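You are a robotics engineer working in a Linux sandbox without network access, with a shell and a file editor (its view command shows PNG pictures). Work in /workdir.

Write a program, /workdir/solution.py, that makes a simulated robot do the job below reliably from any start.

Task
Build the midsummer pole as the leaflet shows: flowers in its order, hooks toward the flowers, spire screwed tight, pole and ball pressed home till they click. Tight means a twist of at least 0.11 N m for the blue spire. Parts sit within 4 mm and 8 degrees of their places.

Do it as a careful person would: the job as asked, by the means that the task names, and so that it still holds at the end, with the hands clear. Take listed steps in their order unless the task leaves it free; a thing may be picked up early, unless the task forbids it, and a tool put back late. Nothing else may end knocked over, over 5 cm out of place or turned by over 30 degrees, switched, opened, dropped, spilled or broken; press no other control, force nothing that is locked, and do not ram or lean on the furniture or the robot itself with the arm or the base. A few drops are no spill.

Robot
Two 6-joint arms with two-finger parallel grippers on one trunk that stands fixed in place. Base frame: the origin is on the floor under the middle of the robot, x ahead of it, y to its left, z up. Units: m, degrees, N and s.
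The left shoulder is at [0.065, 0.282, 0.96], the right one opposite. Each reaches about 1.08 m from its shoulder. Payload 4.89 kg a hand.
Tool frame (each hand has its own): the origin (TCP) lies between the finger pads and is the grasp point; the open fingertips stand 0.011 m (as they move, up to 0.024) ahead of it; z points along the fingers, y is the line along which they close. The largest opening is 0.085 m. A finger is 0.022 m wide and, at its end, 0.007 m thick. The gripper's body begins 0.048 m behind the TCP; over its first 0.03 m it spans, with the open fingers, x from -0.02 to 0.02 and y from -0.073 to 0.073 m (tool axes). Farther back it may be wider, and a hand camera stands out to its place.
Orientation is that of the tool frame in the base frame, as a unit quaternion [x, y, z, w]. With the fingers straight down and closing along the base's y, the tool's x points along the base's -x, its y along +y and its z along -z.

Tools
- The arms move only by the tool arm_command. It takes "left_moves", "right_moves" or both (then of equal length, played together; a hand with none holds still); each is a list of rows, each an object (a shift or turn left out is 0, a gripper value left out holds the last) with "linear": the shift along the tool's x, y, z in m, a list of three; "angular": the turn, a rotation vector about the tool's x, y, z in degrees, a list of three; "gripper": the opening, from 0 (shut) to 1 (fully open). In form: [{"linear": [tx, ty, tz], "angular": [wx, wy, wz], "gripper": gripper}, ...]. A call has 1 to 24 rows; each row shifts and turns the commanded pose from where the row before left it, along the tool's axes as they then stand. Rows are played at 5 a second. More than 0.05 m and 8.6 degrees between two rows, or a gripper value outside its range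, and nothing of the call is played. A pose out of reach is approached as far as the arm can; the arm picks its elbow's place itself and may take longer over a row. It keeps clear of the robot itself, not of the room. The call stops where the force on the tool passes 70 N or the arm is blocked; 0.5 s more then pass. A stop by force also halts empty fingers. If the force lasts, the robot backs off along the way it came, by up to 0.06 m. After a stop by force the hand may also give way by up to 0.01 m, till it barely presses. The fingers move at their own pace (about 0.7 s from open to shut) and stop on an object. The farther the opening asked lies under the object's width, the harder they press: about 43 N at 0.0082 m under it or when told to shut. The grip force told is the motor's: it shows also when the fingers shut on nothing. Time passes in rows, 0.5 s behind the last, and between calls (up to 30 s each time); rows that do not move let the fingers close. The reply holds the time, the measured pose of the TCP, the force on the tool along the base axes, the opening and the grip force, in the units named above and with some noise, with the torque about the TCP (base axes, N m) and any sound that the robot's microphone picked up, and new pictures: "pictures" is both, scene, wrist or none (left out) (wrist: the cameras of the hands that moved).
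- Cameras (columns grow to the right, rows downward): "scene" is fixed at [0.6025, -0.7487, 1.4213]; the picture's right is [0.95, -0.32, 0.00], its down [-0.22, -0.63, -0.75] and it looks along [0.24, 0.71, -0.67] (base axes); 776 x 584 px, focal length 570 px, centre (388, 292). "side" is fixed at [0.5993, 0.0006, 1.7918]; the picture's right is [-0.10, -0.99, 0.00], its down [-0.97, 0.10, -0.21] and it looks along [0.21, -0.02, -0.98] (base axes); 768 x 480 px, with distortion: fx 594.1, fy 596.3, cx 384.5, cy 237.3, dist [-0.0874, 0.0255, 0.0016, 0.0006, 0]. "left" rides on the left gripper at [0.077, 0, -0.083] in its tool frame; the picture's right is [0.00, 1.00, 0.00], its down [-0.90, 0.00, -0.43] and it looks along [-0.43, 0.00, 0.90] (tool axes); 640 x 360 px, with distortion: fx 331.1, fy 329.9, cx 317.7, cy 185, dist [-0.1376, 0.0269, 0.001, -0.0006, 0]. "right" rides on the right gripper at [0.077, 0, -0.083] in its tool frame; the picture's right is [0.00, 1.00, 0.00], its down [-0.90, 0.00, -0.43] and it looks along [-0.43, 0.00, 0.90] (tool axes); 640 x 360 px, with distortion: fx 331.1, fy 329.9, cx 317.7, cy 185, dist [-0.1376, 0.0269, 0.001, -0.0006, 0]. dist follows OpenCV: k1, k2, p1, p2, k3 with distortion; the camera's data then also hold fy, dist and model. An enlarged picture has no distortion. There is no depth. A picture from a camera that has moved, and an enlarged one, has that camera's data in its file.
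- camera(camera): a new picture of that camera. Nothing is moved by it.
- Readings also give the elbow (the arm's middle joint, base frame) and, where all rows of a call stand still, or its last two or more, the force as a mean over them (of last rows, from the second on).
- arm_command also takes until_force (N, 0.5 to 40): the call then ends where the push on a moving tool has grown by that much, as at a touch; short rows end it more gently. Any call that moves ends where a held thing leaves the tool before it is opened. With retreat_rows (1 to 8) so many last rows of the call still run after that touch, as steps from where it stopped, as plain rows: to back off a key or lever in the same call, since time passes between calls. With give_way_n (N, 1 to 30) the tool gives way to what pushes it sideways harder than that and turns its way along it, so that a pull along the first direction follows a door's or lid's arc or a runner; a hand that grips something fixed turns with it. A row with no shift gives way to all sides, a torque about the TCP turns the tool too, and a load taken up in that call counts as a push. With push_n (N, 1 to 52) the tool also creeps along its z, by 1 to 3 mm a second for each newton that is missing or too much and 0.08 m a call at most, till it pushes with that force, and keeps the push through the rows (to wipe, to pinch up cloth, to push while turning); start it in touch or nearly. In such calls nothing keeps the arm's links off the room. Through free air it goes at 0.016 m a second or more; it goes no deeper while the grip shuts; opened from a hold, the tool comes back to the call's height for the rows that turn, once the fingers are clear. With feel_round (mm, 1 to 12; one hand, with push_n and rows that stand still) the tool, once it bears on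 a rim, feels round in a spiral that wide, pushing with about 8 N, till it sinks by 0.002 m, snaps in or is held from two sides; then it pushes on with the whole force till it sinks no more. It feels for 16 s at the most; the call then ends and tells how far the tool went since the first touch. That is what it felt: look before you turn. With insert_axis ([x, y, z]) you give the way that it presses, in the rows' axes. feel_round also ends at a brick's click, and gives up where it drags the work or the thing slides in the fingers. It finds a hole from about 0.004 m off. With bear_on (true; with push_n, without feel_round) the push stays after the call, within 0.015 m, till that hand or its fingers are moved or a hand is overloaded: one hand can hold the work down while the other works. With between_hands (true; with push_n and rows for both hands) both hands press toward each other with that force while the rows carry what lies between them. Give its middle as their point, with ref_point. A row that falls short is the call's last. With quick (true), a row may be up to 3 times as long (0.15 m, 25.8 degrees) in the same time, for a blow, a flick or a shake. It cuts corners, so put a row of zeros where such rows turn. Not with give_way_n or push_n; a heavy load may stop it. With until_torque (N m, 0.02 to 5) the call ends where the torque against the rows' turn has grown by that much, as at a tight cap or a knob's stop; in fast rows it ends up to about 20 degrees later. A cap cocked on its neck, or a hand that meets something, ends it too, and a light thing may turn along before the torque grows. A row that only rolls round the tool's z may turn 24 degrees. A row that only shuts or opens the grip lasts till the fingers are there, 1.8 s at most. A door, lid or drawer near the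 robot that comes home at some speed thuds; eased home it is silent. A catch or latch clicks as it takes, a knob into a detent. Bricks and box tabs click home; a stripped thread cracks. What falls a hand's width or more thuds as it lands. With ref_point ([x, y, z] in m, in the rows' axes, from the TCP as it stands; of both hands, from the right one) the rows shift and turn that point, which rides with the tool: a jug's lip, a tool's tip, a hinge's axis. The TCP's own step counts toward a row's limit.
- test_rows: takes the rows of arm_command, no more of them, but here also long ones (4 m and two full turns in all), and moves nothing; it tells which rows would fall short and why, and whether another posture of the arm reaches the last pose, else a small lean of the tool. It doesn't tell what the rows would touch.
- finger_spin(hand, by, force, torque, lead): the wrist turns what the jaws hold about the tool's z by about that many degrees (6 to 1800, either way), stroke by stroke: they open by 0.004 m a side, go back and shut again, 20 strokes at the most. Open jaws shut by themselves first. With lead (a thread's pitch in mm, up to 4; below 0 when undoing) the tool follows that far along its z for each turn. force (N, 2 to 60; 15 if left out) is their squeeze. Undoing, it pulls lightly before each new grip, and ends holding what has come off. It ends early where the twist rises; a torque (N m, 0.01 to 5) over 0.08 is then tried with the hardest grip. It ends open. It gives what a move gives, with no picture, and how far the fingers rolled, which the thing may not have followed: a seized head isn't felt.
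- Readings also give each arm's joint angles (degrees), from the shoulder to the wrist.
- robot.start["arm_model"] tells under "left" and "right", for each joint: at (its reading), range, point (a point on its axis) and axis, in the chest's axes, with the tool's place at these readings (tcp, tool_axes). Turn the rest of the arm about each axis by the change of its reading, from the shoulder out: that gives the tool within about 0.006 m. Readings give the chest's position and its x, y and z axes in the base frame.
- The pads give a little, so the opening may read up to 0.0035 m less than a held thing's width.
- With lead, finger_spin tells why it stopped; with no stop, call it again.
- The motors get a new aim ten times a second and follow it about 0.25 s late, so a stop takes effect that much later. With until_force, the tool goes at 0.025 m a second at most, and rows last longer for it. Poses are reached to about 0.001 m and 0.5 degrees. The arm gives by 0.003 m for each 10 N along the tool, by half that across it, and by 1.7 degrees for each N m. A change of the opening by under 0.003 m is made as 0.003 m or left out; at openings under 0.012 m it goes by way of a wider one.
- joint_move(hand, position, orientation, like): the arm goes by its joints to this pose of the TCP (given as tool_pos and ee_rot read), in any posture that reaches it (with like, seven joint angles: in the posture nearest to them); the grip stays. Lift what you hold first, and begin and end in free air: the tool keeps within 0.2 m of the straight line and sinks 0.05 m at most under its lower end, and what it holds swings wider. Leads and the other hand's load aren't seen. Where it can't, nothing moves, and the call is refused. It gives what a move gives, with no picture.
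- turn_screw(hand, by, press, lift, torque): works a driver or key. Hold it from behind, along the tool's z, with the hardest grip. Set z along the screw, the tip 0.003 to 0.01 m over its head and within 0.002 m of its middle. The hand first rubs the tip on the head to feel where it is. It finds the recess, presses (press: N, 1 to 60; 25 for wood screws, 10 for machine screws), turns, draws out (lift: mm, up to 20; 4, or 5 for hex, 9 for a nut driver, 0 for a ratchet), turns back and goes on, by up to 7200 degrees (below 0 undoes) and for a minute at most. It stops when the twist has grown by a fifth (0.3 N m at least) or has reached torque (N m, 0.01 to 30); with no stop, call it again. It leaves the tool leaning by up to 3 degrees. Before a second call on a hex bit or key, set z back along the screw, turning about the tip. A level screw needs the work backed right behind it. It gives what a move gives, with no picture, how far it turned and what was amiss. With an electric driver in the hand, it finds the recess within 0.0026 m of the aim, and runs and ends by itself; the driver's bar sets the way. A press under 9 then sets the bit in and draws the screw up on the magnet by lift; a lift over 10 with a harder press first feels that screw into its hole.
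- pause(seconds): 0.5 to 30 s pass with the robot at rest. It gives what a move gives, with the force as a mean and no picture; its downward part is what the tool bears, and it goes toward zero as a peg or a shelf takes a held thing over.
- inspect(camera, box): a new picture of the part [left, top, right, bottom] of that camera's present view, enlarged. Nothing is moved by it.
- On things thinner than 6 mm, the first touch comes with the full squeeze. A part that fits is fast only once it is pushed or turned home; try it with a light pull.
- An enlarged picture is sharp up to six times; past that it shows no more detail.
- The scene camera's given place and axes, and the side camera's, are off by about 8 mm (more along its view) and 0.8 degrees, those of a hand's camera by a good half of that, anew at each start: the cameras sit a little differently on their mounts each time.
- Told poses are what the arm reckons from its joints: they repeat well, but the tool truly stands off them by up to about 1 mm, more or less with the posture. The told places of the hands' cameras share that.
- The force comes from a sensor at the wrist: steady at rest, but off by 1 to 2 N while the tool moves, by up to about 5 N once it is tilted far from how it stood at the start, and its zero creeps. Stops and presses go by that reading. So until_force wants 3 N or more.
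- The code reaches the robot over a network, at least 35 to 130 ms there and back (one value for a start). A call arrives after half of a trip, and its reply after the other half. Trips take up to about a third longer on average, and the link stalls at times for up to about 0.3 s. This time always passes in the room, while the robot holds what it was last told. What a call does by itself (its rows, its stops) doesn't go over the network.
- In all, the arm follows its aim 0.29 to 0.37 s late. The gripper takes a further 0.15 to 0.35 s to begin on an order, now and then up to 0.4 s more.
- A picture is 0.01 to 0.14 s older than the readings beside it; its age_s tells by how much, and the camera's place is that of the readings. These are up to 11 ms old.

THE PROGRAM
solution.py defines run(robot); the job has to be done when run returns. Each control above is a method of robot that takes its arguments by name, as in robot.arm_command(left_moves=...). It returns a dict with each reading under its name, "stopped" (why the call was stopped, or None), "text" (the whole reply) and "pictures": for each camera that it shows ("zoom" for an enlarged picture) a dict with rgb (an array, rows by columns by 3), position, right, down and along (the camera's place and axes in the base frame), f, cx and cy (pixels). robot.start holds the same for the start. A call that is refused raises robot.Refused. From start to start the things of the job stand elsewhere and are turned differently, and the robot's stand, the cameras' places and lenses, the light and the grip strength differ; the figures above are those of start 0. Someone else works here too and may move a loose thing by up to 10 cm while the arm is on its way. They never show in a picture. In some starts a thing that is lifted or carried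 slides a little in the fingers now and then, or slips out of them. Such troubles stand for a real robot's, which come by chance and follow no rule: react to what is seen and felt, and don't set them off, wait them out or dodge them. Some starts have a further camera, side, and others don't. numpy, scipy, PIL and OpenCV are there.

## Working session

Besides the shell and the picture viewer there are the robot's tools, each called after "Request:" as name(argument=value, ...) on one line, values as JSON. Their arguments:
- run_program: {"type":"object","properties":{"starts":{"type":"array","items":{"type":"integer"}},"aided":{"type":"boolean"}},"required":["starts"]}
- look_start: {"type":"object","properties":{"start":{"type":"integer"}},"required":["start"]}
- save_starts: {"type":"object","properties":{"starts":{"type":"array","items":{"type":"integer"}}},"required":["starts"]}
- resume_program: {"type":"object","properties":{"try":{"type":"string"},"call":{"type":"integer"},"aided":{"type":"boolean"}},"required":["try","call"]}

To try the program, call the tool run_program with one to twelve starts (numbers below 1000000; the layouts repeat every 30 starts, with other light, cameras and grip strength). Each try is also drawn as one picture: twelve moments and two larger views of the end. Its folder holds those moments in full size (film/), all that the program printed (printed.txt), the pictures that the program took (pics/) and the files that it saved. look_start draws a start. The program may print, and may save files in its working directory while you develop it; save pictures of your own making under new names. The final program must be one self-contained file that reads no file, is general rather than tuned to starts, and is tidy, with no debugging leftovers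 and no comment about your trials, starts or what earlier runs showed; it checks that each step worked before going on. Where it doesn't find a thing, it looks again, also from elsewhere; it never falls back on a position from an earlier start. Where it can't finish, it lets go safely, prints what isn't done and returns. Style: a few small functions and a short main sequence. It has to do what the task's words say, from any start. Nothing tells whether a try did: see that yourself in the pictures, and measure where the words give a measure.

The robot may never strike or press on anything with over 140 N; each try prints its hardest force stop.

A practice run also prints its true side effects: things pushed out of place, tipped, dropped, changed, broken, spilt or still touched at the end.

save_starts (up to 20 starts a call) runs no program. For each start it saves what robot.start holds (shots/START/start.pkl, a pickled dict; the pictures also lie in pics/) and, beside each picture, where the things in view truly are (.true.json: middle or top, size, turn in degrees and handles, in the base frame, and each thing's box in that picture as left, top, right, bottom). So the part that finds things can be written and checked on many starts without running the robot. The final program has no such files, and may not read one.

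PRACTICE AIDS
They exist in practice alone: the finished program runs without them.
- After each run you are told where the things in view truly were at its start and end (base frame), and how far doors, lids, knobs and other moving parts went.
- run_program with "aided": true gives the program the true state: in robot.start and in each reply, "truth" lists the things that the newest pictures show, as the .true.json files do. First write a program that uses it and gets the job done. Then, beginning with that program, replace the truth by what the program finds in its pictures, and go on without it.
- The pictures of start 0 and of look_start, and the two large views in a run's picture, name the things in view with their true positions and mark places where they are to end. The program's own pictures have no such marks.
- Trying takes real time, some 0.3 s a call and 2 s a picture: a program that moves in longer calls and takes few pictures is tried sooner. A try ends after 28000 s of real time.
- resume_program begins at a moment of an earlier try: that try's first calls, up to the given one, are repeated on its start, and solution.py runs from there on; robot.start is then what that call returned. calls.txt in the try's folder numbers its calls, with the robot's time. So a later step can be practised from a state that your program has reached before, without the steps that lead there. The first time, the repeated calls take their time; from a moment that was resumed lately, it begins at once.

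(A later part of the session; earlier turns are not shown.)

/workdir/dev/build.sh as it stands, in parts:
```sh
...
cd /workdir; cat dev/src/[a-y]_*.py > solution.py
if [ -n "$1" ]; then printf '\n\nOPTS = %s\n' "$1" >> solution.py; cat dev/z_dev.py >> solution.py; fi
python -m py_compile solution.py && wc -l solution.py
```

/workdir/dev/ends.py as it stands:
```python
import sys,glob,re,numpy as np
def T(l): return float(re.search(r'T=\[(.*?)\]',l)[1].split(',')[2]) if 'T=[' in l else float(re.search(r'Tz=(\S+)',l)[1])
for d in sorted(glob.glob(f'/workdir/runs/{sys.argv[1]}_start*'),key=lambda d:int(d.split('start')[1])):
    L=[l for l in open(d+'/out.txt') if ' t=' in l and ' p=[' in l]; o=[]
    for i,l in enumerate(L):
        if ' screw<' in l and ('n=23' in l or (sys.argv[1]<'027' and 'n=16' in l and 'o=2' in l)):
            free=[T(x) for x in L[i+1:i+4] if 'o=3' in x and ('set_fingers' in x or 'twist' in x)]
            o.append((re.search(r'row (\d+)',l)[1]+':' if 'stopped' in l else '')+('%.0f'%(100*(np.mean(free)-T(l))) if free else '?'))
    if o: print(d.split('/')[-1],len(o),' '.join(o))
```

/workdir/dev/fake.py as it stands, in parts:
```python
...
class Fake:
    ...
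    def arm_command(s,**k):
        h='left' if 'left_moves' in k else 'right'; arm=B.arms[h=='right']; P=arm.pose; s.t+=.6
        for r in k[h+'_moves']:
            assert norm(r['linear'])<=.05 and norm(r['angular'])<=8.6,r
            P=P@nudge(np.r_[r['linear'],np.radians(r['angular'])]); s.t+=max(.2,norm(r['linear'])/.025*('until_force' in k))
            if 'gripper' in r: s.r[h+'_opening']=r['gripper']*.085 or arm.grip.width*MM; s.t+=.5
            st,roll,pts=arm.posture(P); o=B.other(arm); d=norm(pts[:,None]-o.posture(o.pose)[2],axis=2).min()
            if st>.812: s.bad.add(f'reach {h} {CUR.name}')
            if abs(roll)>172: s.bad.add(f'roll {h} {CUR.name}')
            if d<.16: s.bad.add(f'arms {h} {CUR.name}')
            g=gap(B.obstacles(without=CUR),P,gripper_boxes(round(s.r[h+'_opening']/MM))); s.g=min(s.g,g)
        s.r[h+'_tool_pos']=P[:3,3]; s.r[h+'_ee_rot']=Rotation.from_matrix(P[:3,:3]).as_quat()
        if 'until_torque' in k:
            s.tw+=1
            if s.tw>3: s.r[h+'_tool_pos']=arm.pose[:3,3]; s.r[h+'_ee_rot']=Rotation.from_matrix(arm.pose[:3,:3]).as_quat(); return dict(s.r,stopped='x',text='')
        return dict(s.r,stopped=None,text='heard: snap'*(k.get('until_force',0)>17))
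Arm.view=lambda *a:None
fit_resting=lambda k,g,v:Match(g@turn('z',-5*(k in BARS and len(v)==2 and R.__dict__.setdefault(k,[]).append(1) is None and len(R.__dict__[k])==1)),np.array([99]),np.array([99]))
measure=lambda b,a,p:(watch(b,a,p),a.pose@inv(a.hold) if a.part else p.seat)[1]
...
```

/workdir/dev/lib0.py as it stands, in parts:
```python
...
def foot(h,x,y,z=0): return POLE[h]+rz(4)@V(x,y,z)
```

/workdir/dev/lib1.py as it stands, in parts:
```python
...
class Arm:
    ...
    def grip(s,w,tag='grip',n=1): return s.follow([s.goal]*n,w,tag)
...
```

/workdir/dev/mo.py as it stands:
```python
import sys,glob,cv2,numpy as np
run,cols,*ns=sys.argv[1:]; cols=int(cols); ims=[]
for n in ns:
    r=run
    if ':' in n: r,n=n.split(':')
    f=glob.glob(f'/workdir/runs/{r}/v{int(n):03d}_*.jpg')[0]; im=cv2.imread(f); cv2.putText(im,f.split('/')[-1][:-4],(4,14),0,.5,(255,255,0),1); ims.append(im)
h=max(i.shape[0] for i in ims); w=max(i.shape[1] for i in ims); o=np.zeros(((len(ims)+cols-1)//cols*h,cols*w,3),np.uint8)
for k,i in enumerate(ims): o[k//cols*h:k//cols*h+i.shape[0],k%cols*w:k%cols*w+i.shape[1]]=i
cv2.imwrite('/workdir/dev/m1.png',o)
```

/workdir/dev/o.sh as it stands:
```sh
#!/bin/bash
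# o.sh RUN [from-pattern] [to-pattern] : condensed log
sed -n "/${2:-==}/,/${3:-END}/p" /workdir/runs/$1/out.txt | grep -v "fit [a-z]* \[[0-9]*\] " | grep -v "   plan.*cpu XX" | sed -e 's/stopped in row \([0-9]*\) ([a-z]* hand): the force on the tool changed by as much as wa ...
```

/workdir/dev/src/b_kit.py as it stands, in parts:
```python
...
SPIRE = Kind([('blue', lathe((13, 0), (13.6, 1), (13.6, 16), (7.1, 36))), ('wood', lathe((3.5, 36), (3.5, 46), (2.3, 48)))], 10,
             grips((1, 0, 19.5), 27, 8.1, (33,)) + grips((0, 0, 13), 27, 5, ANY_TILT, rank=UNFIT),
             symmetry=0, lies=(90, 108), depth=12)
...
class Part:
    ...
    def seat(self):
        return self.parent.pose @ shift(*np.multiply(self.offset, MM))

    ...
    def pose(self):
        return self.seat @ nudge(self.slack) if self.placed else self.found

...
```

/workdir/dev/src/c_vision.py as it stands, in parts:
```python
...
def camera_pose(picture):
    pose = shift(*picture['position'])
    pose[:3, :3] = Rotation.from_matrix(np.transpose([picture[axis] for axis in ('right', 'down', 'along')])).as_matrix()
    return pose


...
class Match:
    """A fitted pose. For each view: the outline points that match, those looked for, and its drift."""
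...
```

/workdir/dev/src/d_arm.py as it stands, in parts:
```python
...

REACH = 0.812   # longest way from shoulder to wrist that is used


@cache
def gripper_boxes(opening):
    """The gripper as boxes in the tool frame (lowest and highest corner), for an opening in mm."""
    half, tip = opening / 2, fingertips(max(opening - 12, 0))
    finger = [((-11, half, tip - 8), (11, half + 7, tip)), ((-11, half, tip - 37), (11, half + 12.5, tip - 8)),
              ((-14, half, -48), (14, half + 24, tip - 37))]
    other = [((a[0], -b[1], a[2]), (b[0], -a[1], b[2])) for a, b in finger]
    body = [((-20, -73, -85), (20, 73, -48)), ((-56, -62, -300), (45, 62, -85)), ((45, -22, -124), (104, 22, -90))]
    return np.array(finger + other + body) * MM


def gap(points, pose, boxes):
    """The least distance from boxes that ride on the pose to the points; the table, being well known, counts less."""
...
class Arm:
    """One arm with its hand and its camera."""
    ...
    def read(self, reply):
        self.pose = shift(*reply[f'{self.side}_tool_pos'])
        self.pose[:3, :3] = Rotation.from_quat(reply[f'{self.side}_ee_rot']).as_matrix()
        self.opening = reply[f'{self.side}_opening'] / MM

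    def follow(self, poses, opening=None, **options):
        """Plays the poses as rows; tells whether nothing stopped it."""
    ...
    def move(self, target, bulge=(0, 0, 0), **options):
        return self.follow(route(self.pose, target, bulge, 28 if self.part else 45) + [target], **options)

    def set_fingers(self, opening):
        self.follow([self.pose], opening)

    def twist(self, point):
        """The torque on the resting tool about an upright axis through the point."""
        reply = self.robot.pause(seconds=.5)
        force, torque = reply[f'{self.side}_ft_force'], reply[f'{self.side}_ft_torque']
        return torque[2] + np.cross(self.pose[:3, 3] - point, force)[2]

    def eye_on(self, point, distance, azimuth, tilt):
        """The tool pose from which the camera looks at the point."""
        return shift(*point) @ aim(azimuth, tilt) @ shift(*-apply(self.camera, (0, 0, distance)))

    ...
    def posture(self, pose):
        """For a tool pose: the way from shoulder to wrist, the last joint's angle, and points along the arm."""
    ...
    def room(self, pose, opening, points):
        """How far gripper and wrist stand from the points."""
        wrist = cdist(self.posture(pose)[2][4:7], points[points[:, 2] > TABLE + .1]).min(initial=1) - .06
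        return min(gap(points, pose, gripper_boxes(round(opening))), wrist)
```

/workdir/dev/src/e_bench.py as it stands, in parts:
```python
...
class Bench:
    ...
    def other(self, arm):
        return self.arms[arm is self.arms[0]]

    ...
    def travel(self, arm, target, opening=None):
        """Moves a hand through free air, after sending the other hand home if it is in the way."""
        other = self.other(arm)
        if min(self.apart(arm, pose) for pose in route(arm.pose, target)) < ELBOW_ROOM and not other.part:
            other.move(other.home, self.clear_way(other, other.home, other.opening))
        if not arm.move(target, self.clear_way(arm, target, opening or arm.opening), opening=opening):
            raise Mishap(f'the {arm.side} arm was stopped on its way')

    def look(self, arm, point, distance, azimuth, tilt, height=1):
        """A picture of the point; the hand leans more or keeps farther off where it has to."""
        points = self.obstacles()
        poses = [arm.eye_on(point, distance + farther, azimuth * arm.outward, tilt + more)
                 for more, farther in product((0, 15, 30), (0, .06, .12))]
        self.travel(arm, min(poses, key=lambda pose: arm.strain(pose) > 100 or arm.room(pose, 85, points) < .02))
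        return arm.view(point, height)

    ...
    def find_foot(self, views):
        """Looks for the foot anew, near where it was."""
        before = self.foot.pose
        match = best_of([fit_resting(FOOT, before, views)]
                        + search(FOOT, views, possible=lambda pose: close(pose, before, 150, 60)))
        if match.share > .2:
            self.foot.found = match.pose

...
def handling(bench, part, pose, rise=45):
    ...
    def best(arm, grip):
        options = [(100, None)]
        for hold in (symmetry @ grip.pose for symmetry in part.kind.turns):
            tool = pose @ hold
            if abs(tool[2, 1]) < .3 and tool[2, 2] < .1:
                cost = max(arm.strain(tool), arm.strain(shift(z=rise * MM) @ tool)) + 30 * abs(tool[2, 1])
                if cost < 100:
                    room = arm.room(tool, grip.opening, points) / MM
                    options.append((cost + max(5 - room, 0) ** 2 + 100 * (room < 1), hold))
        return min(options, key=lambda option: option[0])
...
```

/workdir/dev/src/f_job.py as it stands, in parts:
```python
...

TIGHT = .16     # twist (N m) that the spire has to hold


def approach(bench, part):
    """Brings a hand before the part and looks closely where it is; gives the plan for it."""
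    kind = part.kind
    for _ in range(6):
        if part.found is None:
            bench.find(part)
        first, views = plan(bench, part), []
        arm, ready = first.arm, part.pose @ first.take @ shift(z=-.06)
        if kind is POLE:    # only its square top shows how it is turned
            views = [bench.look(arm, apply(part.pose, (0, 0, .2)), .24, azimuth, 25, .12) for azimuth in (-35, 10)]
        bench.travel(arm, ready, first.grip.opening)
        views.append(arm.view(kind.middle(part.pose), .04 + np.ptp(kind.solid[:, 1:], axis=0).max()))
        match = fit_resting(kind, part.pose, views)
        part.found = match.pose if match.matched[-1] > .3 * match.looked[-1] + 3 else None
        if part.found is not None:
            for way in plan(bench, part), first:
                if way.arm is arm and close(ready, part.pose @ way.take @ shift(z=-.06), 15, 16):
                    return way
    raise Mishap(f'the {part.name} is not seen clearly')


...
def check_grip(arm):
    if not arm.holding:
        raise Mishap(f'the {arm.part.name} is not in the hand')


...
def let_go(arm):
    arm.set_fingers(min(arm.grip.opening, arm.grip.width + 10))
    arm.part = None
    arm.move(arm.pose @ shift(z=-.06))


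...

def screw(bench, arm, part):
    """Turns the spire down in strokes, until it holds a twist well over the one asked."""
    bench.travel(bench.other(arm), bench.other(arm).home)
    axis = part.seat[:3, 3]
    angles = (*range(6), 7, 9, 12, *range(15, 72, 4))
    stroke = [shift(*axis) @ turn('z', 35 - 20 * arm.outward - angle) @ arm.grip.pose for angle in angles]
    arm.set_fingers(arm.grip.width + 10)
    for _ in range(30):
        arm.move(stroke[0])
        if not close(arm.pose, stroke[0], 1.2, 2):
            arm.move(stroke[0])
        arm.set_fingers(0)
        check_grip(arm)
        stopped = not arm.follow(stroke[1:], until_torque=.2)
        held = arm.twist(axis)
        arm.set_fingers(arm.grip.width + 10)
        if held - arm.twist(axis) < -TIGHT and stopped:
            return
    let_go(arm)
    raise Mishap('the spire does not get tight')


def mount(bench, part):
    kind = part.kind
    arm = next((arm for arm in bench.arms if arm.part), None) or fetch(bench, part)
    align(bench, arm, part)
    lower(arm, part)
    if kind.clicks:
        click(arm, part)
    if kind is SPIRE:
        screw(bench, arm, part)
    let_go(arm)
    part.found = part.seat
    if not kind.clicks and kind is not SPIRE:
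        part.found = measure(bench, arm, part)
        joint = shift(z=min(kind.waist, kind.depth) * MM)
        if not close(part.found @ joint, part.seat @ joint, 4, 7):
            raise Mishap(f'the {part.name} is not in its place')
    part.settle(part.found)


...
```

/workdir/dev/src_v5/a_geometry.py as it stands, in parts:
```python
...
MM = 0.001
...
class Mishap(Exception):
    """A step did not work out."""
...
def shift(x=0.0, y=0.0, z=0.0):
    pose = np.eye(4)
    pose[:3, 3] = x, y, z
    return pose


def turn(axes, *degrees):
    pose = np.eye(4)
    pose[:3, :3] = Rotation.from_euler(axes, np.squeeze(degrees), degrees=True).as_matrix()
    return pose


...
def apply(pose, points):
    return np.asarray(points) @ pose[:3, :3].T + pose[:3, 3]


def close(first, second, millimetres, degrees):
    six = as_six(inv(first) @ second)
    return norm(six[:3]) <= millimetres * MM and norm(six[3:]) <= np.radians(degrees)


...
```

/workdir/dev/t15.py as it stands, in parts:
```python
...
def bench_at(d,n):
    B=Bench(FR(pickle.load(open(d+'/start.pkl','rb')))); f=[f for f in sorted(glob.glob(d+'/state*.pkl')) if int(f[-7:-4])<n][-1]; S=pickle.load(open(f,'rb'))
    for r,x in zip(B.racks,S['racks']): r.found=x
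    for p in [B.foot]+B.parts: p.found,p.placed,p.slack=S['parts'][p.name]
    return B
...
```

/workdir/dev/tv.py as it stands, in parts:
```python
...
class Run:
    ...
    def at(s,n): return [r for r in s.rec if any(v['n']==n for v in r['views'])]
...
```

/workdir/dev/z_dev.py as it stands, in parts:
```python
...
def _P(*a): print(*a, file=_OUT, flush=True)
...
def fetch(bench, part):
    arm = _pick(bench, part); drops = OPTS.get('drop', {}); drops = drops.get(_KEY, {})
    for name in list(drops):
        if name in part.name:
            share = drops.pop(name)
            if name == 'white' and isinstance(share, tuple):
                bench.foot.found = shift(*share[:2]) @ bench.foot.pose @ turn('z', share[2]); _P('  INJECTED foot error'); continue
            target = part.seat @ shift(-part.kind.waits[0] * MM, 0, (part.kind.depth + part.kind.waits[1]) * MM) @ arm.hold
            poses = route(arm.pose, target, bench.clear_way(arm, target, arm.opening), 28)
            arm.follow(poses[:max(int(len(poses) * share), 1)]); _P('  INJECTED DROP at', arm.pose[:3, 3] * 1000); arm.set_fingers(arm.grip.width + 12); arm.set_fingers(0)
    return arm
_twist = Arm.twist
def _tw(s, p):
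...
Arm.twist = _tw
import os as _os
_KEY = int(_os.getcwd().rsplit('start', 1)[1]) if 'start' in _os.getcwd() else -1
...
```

```bash
cd /workdir; dev/o.sh 028_start7 "== sleeve" "== spire" | sed -e 's/T=\[.*\] o/o/' | cut -c1-130 | grep -v stock | head -44; python dev/mo.py 028_start7 2 100 107 108 110
```

```text
== sleeve after call 64 t=149.7
 plan right c1 w23/37 -15/35 > 15/35 cpu 0.1
 65 t=154.0 r travel<approach n=15 p=[ 791.4 -414.4 835.1] F=[-1.7 -1.9 -0.5] o=36.9
 rest [66] [-0.5 0.3 -0. ] [ 0. -0. 0.] 0.84 [82]
 plan right c1 w23/37 -15/35 > 15/35 cpu 0.1
 67 t=155.5 r grasp<fetch n=3 p=[ 789.7 -416.2 836.4] F=[-2.2 -2. -0.1] o=36.9
 68 t=158.9 r grasp<fetch n=4 p=[ 822.4 -424.1 786.2] F=[-1.9 -1.8 -0.5] o=36.9
 69 t=160.2 r set_fingers<grasp n=1 p=[ 822.4 -424.1 786.3] F=[-2. -1.9 -0.2] o=22.1
 70 t=161.7 r withdraw<fetch n=4 p=[ 822.2 -424.1 831.3] F=[-2. -1.5 -0.6] o=22.1
 71 t=167.5 l travel<align n=24 p=[ 602.7 336.2 1052.6] F=[ 0.2 0.3 -0.7] o=32.0
 72 t=169.4 l travel<align n=6 p=[ 581.4 361.2 1059.7] F=[-0.3 0.6 -1. ] o=32.0
 73 t=175.0 r travel<align n=24 p=[ 878.3 -44.2 1071.4] F=[-2.2 -1.8 -0.3] o=22.1
 74 t=176.2 r travel<align n=2 p=[ 879. -42.9 1060.9] F=[-1.8 -2. 0.4] o=22.1
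 75 t=179.7 l travel<watch n=14 p=[ 851.2 146.6 1125.5] F=[-0.5 2.6 -1.4] o=32.0
 reg [76, 77] [-0.7 -0.9 -0. ] [-0. 0. -0.] 0.74 [128 73] drift [0.5 0.4]
 measure vs seat [ 3.8 1. 92.5] [ 0.6 -0.1 -0.1] | vs guess [ 1.2 -0.3 0.1] [ 0.8 0.1 -0. ] held 0.67 [55 48]
 78 t=181.8 r lower<mount n=3 p=[ 874.9 -44. 1043.1] F=[-1.4 -1.5 -0.4] o=22.1
 79 t=185.8 r lower<mount n=24 p=[ 874.6 -43.7 1023. ] F=[-1.2 -0.9 -0.8] o=22.1 FSTOP17
 80 t=210.6 r lower<mount n=3 p=[878.5 -43. 968.1] F=[-5.2 -0.6 6.3] o=22.1 went: [0.004, 0.0009, -0.0003]
 81 t=212.3 r set_fingers<let_go n=1 p=[878.3 -42.9 968.1] F=[-2.2 -1.2 0.1] o=33.3
 82 t=213.9 r let_go<mount n=4 p=[ 846.7 -51.8 1014.4] F=[-2.2 -1.5 -0.3] o=33.3
 reg [83, 84] [ 1.5 1.7 -0. ] [ 0. 0. -0.] 0.48 [163 78] drift [0.2 0.3]
 measure vs seat [ 2.1 -0.2 -0.1] [ 0.2 -0. 0. ] | vs guess [ 2.1 -0.2 -0.1] [ 0.2 -0. 0. ] free 0.53 [48 48]
== short bar after call 84 t=213.9
 plan right c35 w22/36 78/55^ > 90/55^ stopover [ 800. -320. 740.] up1.0 yaw -0 cpu 0.1
 85 t=220.2 r travel<approach n=24 p=[ 828.8 -360.8 870. ] F=[-1.2 -0.1 0.3] o=36.4
 86 t=222.3 r travel<approach n=7 p=[ 826.5 -396.1 799.6] F=[-1.9 -0.5 0.7] o=36.4
 rest [87] [ 0.3 1.4 -0. ] [-0. 0. -0.2] 0.85 [191]
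 plan right c35 w22/36 77/55^ > 90/55^ stopover [ 800. -320. 740.] up1.0 yaw -0 cpu 0.1
 88 t=224.1 r grasp<fetch n=3 p=[ 828.8 -392.6 797.6] F=[-1.7 -0.8 0.4] o=36.4
 89 t=227.4 r grasp<fetch n=3 p=[ 839.1 -345.2 764.3] F=[-1.9 -0.9 0.2] o=36.4
 90 t=229.0 r set_fingers<grasp n=1 p=[ 838.8 -345.3 763.5] F=[-1.7 -0.5 0.8] o=22.1
 91 t=230.5 r withdraw<fetch n=4 p=[ 838.4 -345.3 809. ] F=[-1.7 -0.3 -0.5] o=22.1
 92 t=232.0 r travel<put_down n=4 p=[ 800.3 -353.6 803.3] F=[-1.4 -0.2 -0.1] o=22.1
 93 t=235.9 r put_down<fetch n=15 p=[ 801. -353.5 763.7] F=[-1.1 0.3 1.6] o=22.1 FSTOP15
 94 t=237.2 r set_fingers<let_go n=1 p=[ 800.9 -353.5 763.6] F=[-1.2 0.1 0.7] o=32.0
 95 t=238.7 r let_go<put_down n=4 p=[ 801. -402.4 797.8] F=[-1.5 0.4 0.2] o=32.0
 plan left c26 w22/36 -90/55^ > -75/55^ cpu 0.1
 96 t=244.4 r travel<approach n=24 p=[ 586.5 -360.4 1050.3] F=[-1.3 -1.3 0. ] o=32.0
 97 t=245.9 r travel<approach n=4 p=[ 579.1 -359.6 1059.8] F=[-1.3 -0.9 -0.8] o=32.0
 98 t=252.0 l travel<approach n=24 p=[ 674.7 -102.5 912.7] F=[ 0.2 0.1 -0.2] o=35.9
 99 t=256.2 l travel<approach n=17 p=[ 800.6 -236.7 798.4] F=[-0.6 2.9 -1.2] o=35.9
 rest [100] [ 0.4 -1.9 0. ] [-0. -0. -0.5] 0.86 [205]
 plan right c35 w22/36 90/55^ > 90/55^ stopover [ 800. -320. 740.] up1.0 yaw -0 cpu 0.1
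```

View /workdir/dev/m1.png

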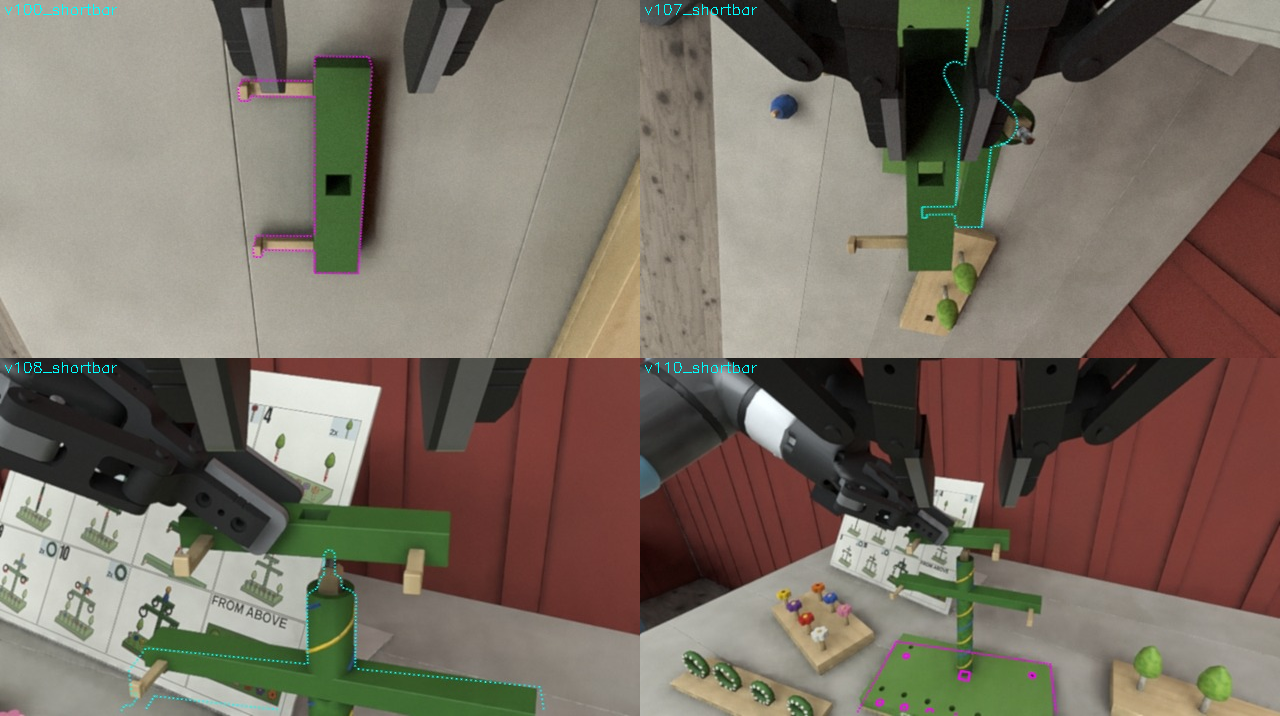

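```bash
cd /workdir/dev; cat > t19.py <<'E'
exec(open('/workdir/dev/t15.py').read().split("if __name__")[0])
R=Run('028_start7'); B=bench_at(R.dir,99); L=B.arms[0]
q=R.at(100)[0]; tool=camera_pose(q['views'][0]['pic'])@inv(L.camera)
pts=np.vstack([apply(p.pose,p.kind.solid) for p in B.parts if p.placed])
for name,P in (('standoff',tool),('grip',tool@shift(z=.06))):
    print(name,P[:3,3],'gap',gap(pts,P,gripper_boxes(36))*1000,'wrist',(cdist(L.posture(P)[2],pts).min(1)*1000).round(),L.posture(P)[2][3:7].round(3).tolist())
E
python t19.py; ./o.sh 026_start7 "== short bar" "== spire" | grep "fit green\|plan" | cut -c1-120; ls ../runs/028_start7/film
```

```text
standoff [ 0.8  -0.24  0.8 ] gap -5.523195532537272 wrist [164. 103.  82.  73. 113.  96. 238. 390.] [[0.8, -0.039, 0.936], [0.72, -0.005, 0.888], [0.772, 0.118, 0.888], [0.629, 0.178, 0.902]]
grip [ 0.8  -0.29  0.76] gap 5.342049062545869 wrist [218. 147.  92.  85. 145.  79. 213. 370.] [[0.8, -0.088, 0.902], [0.724, -0.051, 0.849], [0.782, 0.069, 0.849], [0.638, 0.139, 0.871]]
 plan right c23 w22/36 78/45^ > 120/45^ stopover [ 800. -320. 740.] up1.0 yaw 30 cpu 0.2
 plan right c23 w22/36 77/45^ > 120/45^ stopover [ 800. -320. 740.] up1.0 yaw 30 cpu 0.2
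 plan left c14 w22/36 -60/45^ > -77/45^ cpu 0.1
 plan left c14 w22/36 -61/45^ > -77/45^ cpu 0.1
 fit green [258, 259] [0.7 0.1 0. ] [-0. -0. -0.5] 0.45 [ 20 161]
 fit green [258, 259] [-0.8 -0.4 -0. ] [-0. 0. 10.] 0.23 [14 80]
 fit green [258, 259] [0.7 0.1 0. ] [-0. -0. 6.5] 0.45 [ 19 161]
 fit green [258, 259] [0.7 0.1 0. ] [-0. -0. -7.4] 0.45 [ 20 161]
 fit green [258, 259] [-0.1 -0.7 0.5] [0. 0.1 0.3] 0.68 [147 141]
 fit green [258, 259] [-0.1 -0.7 0.5] [0. 0.1 0.3] 0.67 [146 141]
 fit green [258, 259] [-0.1 -0.7 7.5] [0. 0.1 0.3] 0.68 [147 142]
 fit green [258, 259] [-0.1 -0.7 14.5] [0. 0.1 0.3] 0.68 [147 141]
 fit green [258, 259] [-1.2 2.5 -2.8] [ 0.3 0. -0. ] 0.23 [48 49]
 fit green [264, 265] [-0.2 -0.1 0. ] [-0. 0. 0.3] 0.51 [ 49 193]
 fit green [264, 265] [ 0.2 -0.3 0.3] [-0.1 0.4 -0.5] 0.74 [158 187]
 fit green [264, 265] [ 0.2 -0.3 0.3] [-0.1 0.4 -0.5] 0.74 [158 186]
 fit green [264, 265] [ 0.2 -0.3 -6.7] [-0.1 0.4 -0.5] 0.74 [158 186]
00_0s.png
01_21s.png
02_82s.png
03_111s.png
04_145s.png
05_236s.png
06_307s.png
07_438s.png
08_550s.png
09_678s.png
10_947s.png
11_1010s.png
```

```bash
cd /workdir/dev; cat > ed.py <<'E'
def sub(f,a,b):
    p='/workdir/dev/'+(f if f.startswith('z_') else 'src/'+f); s=open(p).read(); assert s.count(a)==1,(f,a,s.count(a)); open(p,'w').write(s.replace(a,b))
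def cut(f,a,b,new):
    p='/workdir/dev/'+(f if f.startswith('z_') else 'src/'+f); s=open(p).read(); i=s.index(a); j=s.index(b,i+1); open(p,'w').write(s[:i]+new+s[j:])
E
python - <<'E'
from ed import *
cut('d_arm.py','    def twist(','    def eye_on(','')
sub('d_arm.py',"        self.opening = reply[f'{self.side}_opening'] / MM\n","        self.opening = reply[f'{self.side}_opening'] / MM\n        self.twist = reply[f'{self.side}_ft_torque'][2]\n")
sub('d_arm.py',"((-56, -62, -300), (45, 62, -85))","((-56, -73, -300), (45, 73, -85))")
sub('d_arm.py',".min(initial=1) - .06",".min(initial=1) - .07")
sub('e_bench.py',"room = arm.room(tool, grip.opening, points) / MM","room = min(arm.room(at, grip.opening, points) for at in (tool, tool @ STANDOFF)) / MM")
sub('d_arm.py',"REACH = 0.812   # longest way from shoulder to wrist that is used\n","REACH = 0.812               # longest way from shoulder to wrist that is used\nSTANDOFF = shift(z=-.06)    # from where a hand comes to a grip, and to where it draws back\n")
s=open('src/f_job.py').read().replace('shift(z=-.06)','STANDOFF'); open('src/f_job.py','w').write(s)
sub('f_job.py',"TIGHT = .16     # twist (N m) that the spire has to hold\n","TIGHT = .13     # twist (N m) that has to be felt on the spire\nSTROKE = (0, 1, 2, 4, 6, 9, *range(12, 69, 4), 70, 71)      # degrees, eased at both ends\n")
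cut('f_job.py','def screw(','def mount(','''def screw(bench, arm, part):
    """Turns the spire down in strokes, until two in a row end against more than the twist asked."""
    bench.travel(bench.other(arm), bench.other(arm).home)
    axis = shift(*part.seat[:3, 3])
    start = axis @ turn('z', 35 - 20 * arm.outward) @ arm.grip.pose

    def turned(pose, angles):
        return [axis @ turn('z', -angle) @ inv(axis) @ pose for angle in angles]

    arm.set_fingers(arm.grip.width + 10)
    twists = [0]
    for _ in range(30):
        arm.move(start)
        if not close(arm.pose, start, 1.2, 2):
            arm.move(start)
        arm.set_fingers(0)
        check_grip(arm)
        if not arm.follow(turned(start, STROKE[1:]), until_torque=.2):
            arm.follow(turned(arm.pose, (2.5, 5)))
        held = arm.twist
        arm.set_fingers(arm.grip.width + 10)
        twists.append(arm.twist - held)
        if min(twists[-2:]) > TIGHT:
            return
    let_go(arm)
    raise Mishap('the spire does not get tight')


''')
sub('f_job.py',"STROKE = (0, 1,","STROKE = (1,"); sub('f_job.py',"STROKE[1:]","STROKE")
sub('f_job.py',"""    part.found = part.seat
    if not kind.clicks and kind is not SPIRE:
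""","""    if kind is SPIRE:   # the foot may have turned with it
        bench.find_foot([bench.look(arm, bench.foot.pose[:3, 3], .42, -15, 10)])
    part.found = part.seat
    if not kind.clicks and kind is not SPIRE:
""")
cut('z_dev.py','_twist = Arm.twist','import os as _os','')
sub('z_dev.py',"            share = drops.pop(name)\n","            share = drops.pop(name); lean = 0\n            if isinstance(share, list): share, lean = share\n")
sub('z_dev.py',"; _P('  INJECTED DROP at'","\n            if lean: arm.follow([arm.pose @ turn('y', a) for a in np.linspace(0, lean, 8)[1:]])\n            _P('  INJECTED DROP at'")
s=open('fake.py').read()
s=s.replace("""            if s.tw>3: s.r[h+'_tool_pos']=arm.pose[:3,3]; s.r[h+'_ee_rot']=Rotation.from_matrix(arm.pose[:3,:3]).as_quat(); return dict(s.r,stopped='x',text='')""","""            if s.tw>2: return dict(s.r,stopped=None,text='',**{h+'_ft_torque':[0,0,-.3]})""")
s=s.replace("fit_resting=lambda k,g,v:Match(g@turn('z',-5*(k in BARS and len(v)==2 and R.__dict__.setdefault(k,[]).append(1) is None and len(R.__dict__[k])==1)),np.array([99]),np.array([99]))","fit_resting=lambda k,g,v,*a:Match(g,np.array([99]),np.array([99]))")
open('fake.py','w').write(s)
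s=open('ends.py').read()
s=s.replace("""        if ' screw<' in l and ('n=23' in l or (sys.argv[1]<'027' and 'n=16' in l and 'o=2' in l)):
            free=[T(x) for x in L[i+1:i+4] if 'o=3' in x and ('set_fingers' in x or 'twist' in x)]
""","""        if ' screw<' in l and 'n=22' in l and 'o=2' in l:
            free=[T(x) for x in L[i+1:i+3] if 'o=3' in x and 'set_fingers' in x]
""").replace("np.mean(free)-T(l)","np.mean(free)-T(L[i+('stopped' in l)])")
open('ends.py','w').write(s)
E
export OMP_NUM_THREADS=1; (python fake.py 028_start7 026_start12 026_start3 > /tmp/a.txt 2>&1 &  python fake.py 027_start0 027_start1 027_start11 > /tmp/b.txt 2>&1; wait); cat /tmp/a.txt /tmp/b.txt | sed -e 's/white.*pole:/pole:/' | cut -c1-620
```

```text
028_start7 sim 725 cpu 17 set() pole:r c1 11/46>0/46 g20 | long ba:l c18 -84/45^>-75/45^ g5 | sleeve:r c1 -15/35>15/35 g6 | short b:r c23 78/45^>120/45^ via [ 0.8  -0.32] yaw30 up1 | short b:l c14 -60/45^>-75/45^ g-1000 | spire:r c4 15/33>15/33 g3 | ball:r c5 15/35>15/35 g3 | large l:l c11 -10/42>15/40 g1 | large r:l c7 8/40>15/40 g1 | small l:l c10 5/40>15/40 g1 | small r:l c10 7/40>15/40 g1
026_start12 sim 688 cpu 14 set() pole:r c2 3/46>20/46 g20 | long ba:r c9 91/55^>95/55^ g5 | sleeve:r c1 -15/35>20/35 g5 | short b:r c10 87/55^>95/55^ g5 | spire:r c4 15/33>20/33 g3 | ball:l c5 -15/35>-25/35 g1 | large l:l c13 -18/40>5/40 g1 | large r:l c5 -17/46>5/46 g1 | small l:l c9 -16/40>5/40 g1 | small r:l c9 -17/40>5/40 g1
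026_start3 sim 681 cpu 14 set() pole:r c2 15/46>5/46 g22 | long ba:r c5 88/45^>95/45^ g5 | sleeve:r c2 0/35>20/35 g5 | short b:r c5 101/45^>95/45^ g5 | spire:r c4 15/33>20/33 g3 | ball:l c4 -15/35>-25/35 g1 | large l:l c12 -8/46>5/46 g1 | large r:l c3 -7/40>5/40 g1 | small l:l c8 -7/40>5/40 g1 | small r:l c9 -8/40>5/40 g1
027_start0 sim 679 cpu 16 set() pole:r c1 2/46>4/46 g23 | long ba:r c9 89/55^>94/55^ g5 | sleeve:r c1 -0/35>19/35 g5 | short b:r c13 88/55^>94/55^ g3 | spire:r c5 15/33>19/33 g3 | ball:l c5 -15/35>-26/35 g1 | large l:l c13 3/40>4/40 g1 | large r:l c5 2/46>4/46 g1 | small l:l c10 2/40>4/40 g1 | small r:l c10 2/40>4/40 g1
027_start1 sim 691 cpu 15 set() pole:r c2 -24/46>40/46 g6 | long ba:r c6 89/45^>85/45^ g5 | sleeve:r c2 -0/35>10/35 g5 | short b:r c6 95/45^>85/45^ g5 | spire:r c4 15/33>10/33 g3 | ball:l c5 -30/35>-20/35 g2 | large l:l c12 -21/42>-5/40 g1 | large r:l c3 -3/40>-5/40 g1 | small l:l c9 -2/40>-5/40 g1 | small r:l c9 -3/40>-5/40 g1
027_start11 sim 692 cpu 15 set() pole:r c2 18/46>10/46 g20 | long ba:r c7 95/45^>85/45^ g5 | sleeve:r c2 -0/35>10/35 g5 | short b:r c6 84/45^>85/45^ g5 | spire:r c4 15/33>10/33 g3 | ball:l c4 -15/35>-20/35 g2 | large l:l c12 -23/42>-5/40 g1 | large r:l c3 -4/40>-5/40 g1 | small l:l c9 -5/40>-5/40 g1 | small r:l c9 -5/40>-5/40 g1
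```

```bash
cd /workdir; grep -n "search\|found" runs/027_start1/out.txt | head -3 | cut -c1-200; python dev/mo.py 027_start1 3 64 66 68 027_start11:584 027_start11:586 027_start11:588 2>&1 | tail -1
```

```text
115:  search [57, 59, 61, 63, 65, 67] cpu 8 [882.6 107.5 754.1] up0.22 0.68| [882.5 107.5 754.2] up0.23 0.67| [882.2 108.1 753.8] up-0.08 0.29| [879.4 110.8 755.2] up0.16 0.29| [883.7 106.4 752.8] up-
119:  search [69, 71, 73] cpu 2 [881.9 108.3 754.5] up0.23 0.71| [882.1 108.4 753.9] up0.21 0.71| [881.6 108.9 754.3] up-0.12 0.35| [884.  105.9 751.1] up-1.00 0.27| [884.  105.9 751.1] up-1.00 0.27|
120:  found blue flower [881.9 108.3 754.5] axis [0.51, -0.83, 0.23]
IndexError: list index out of range
```

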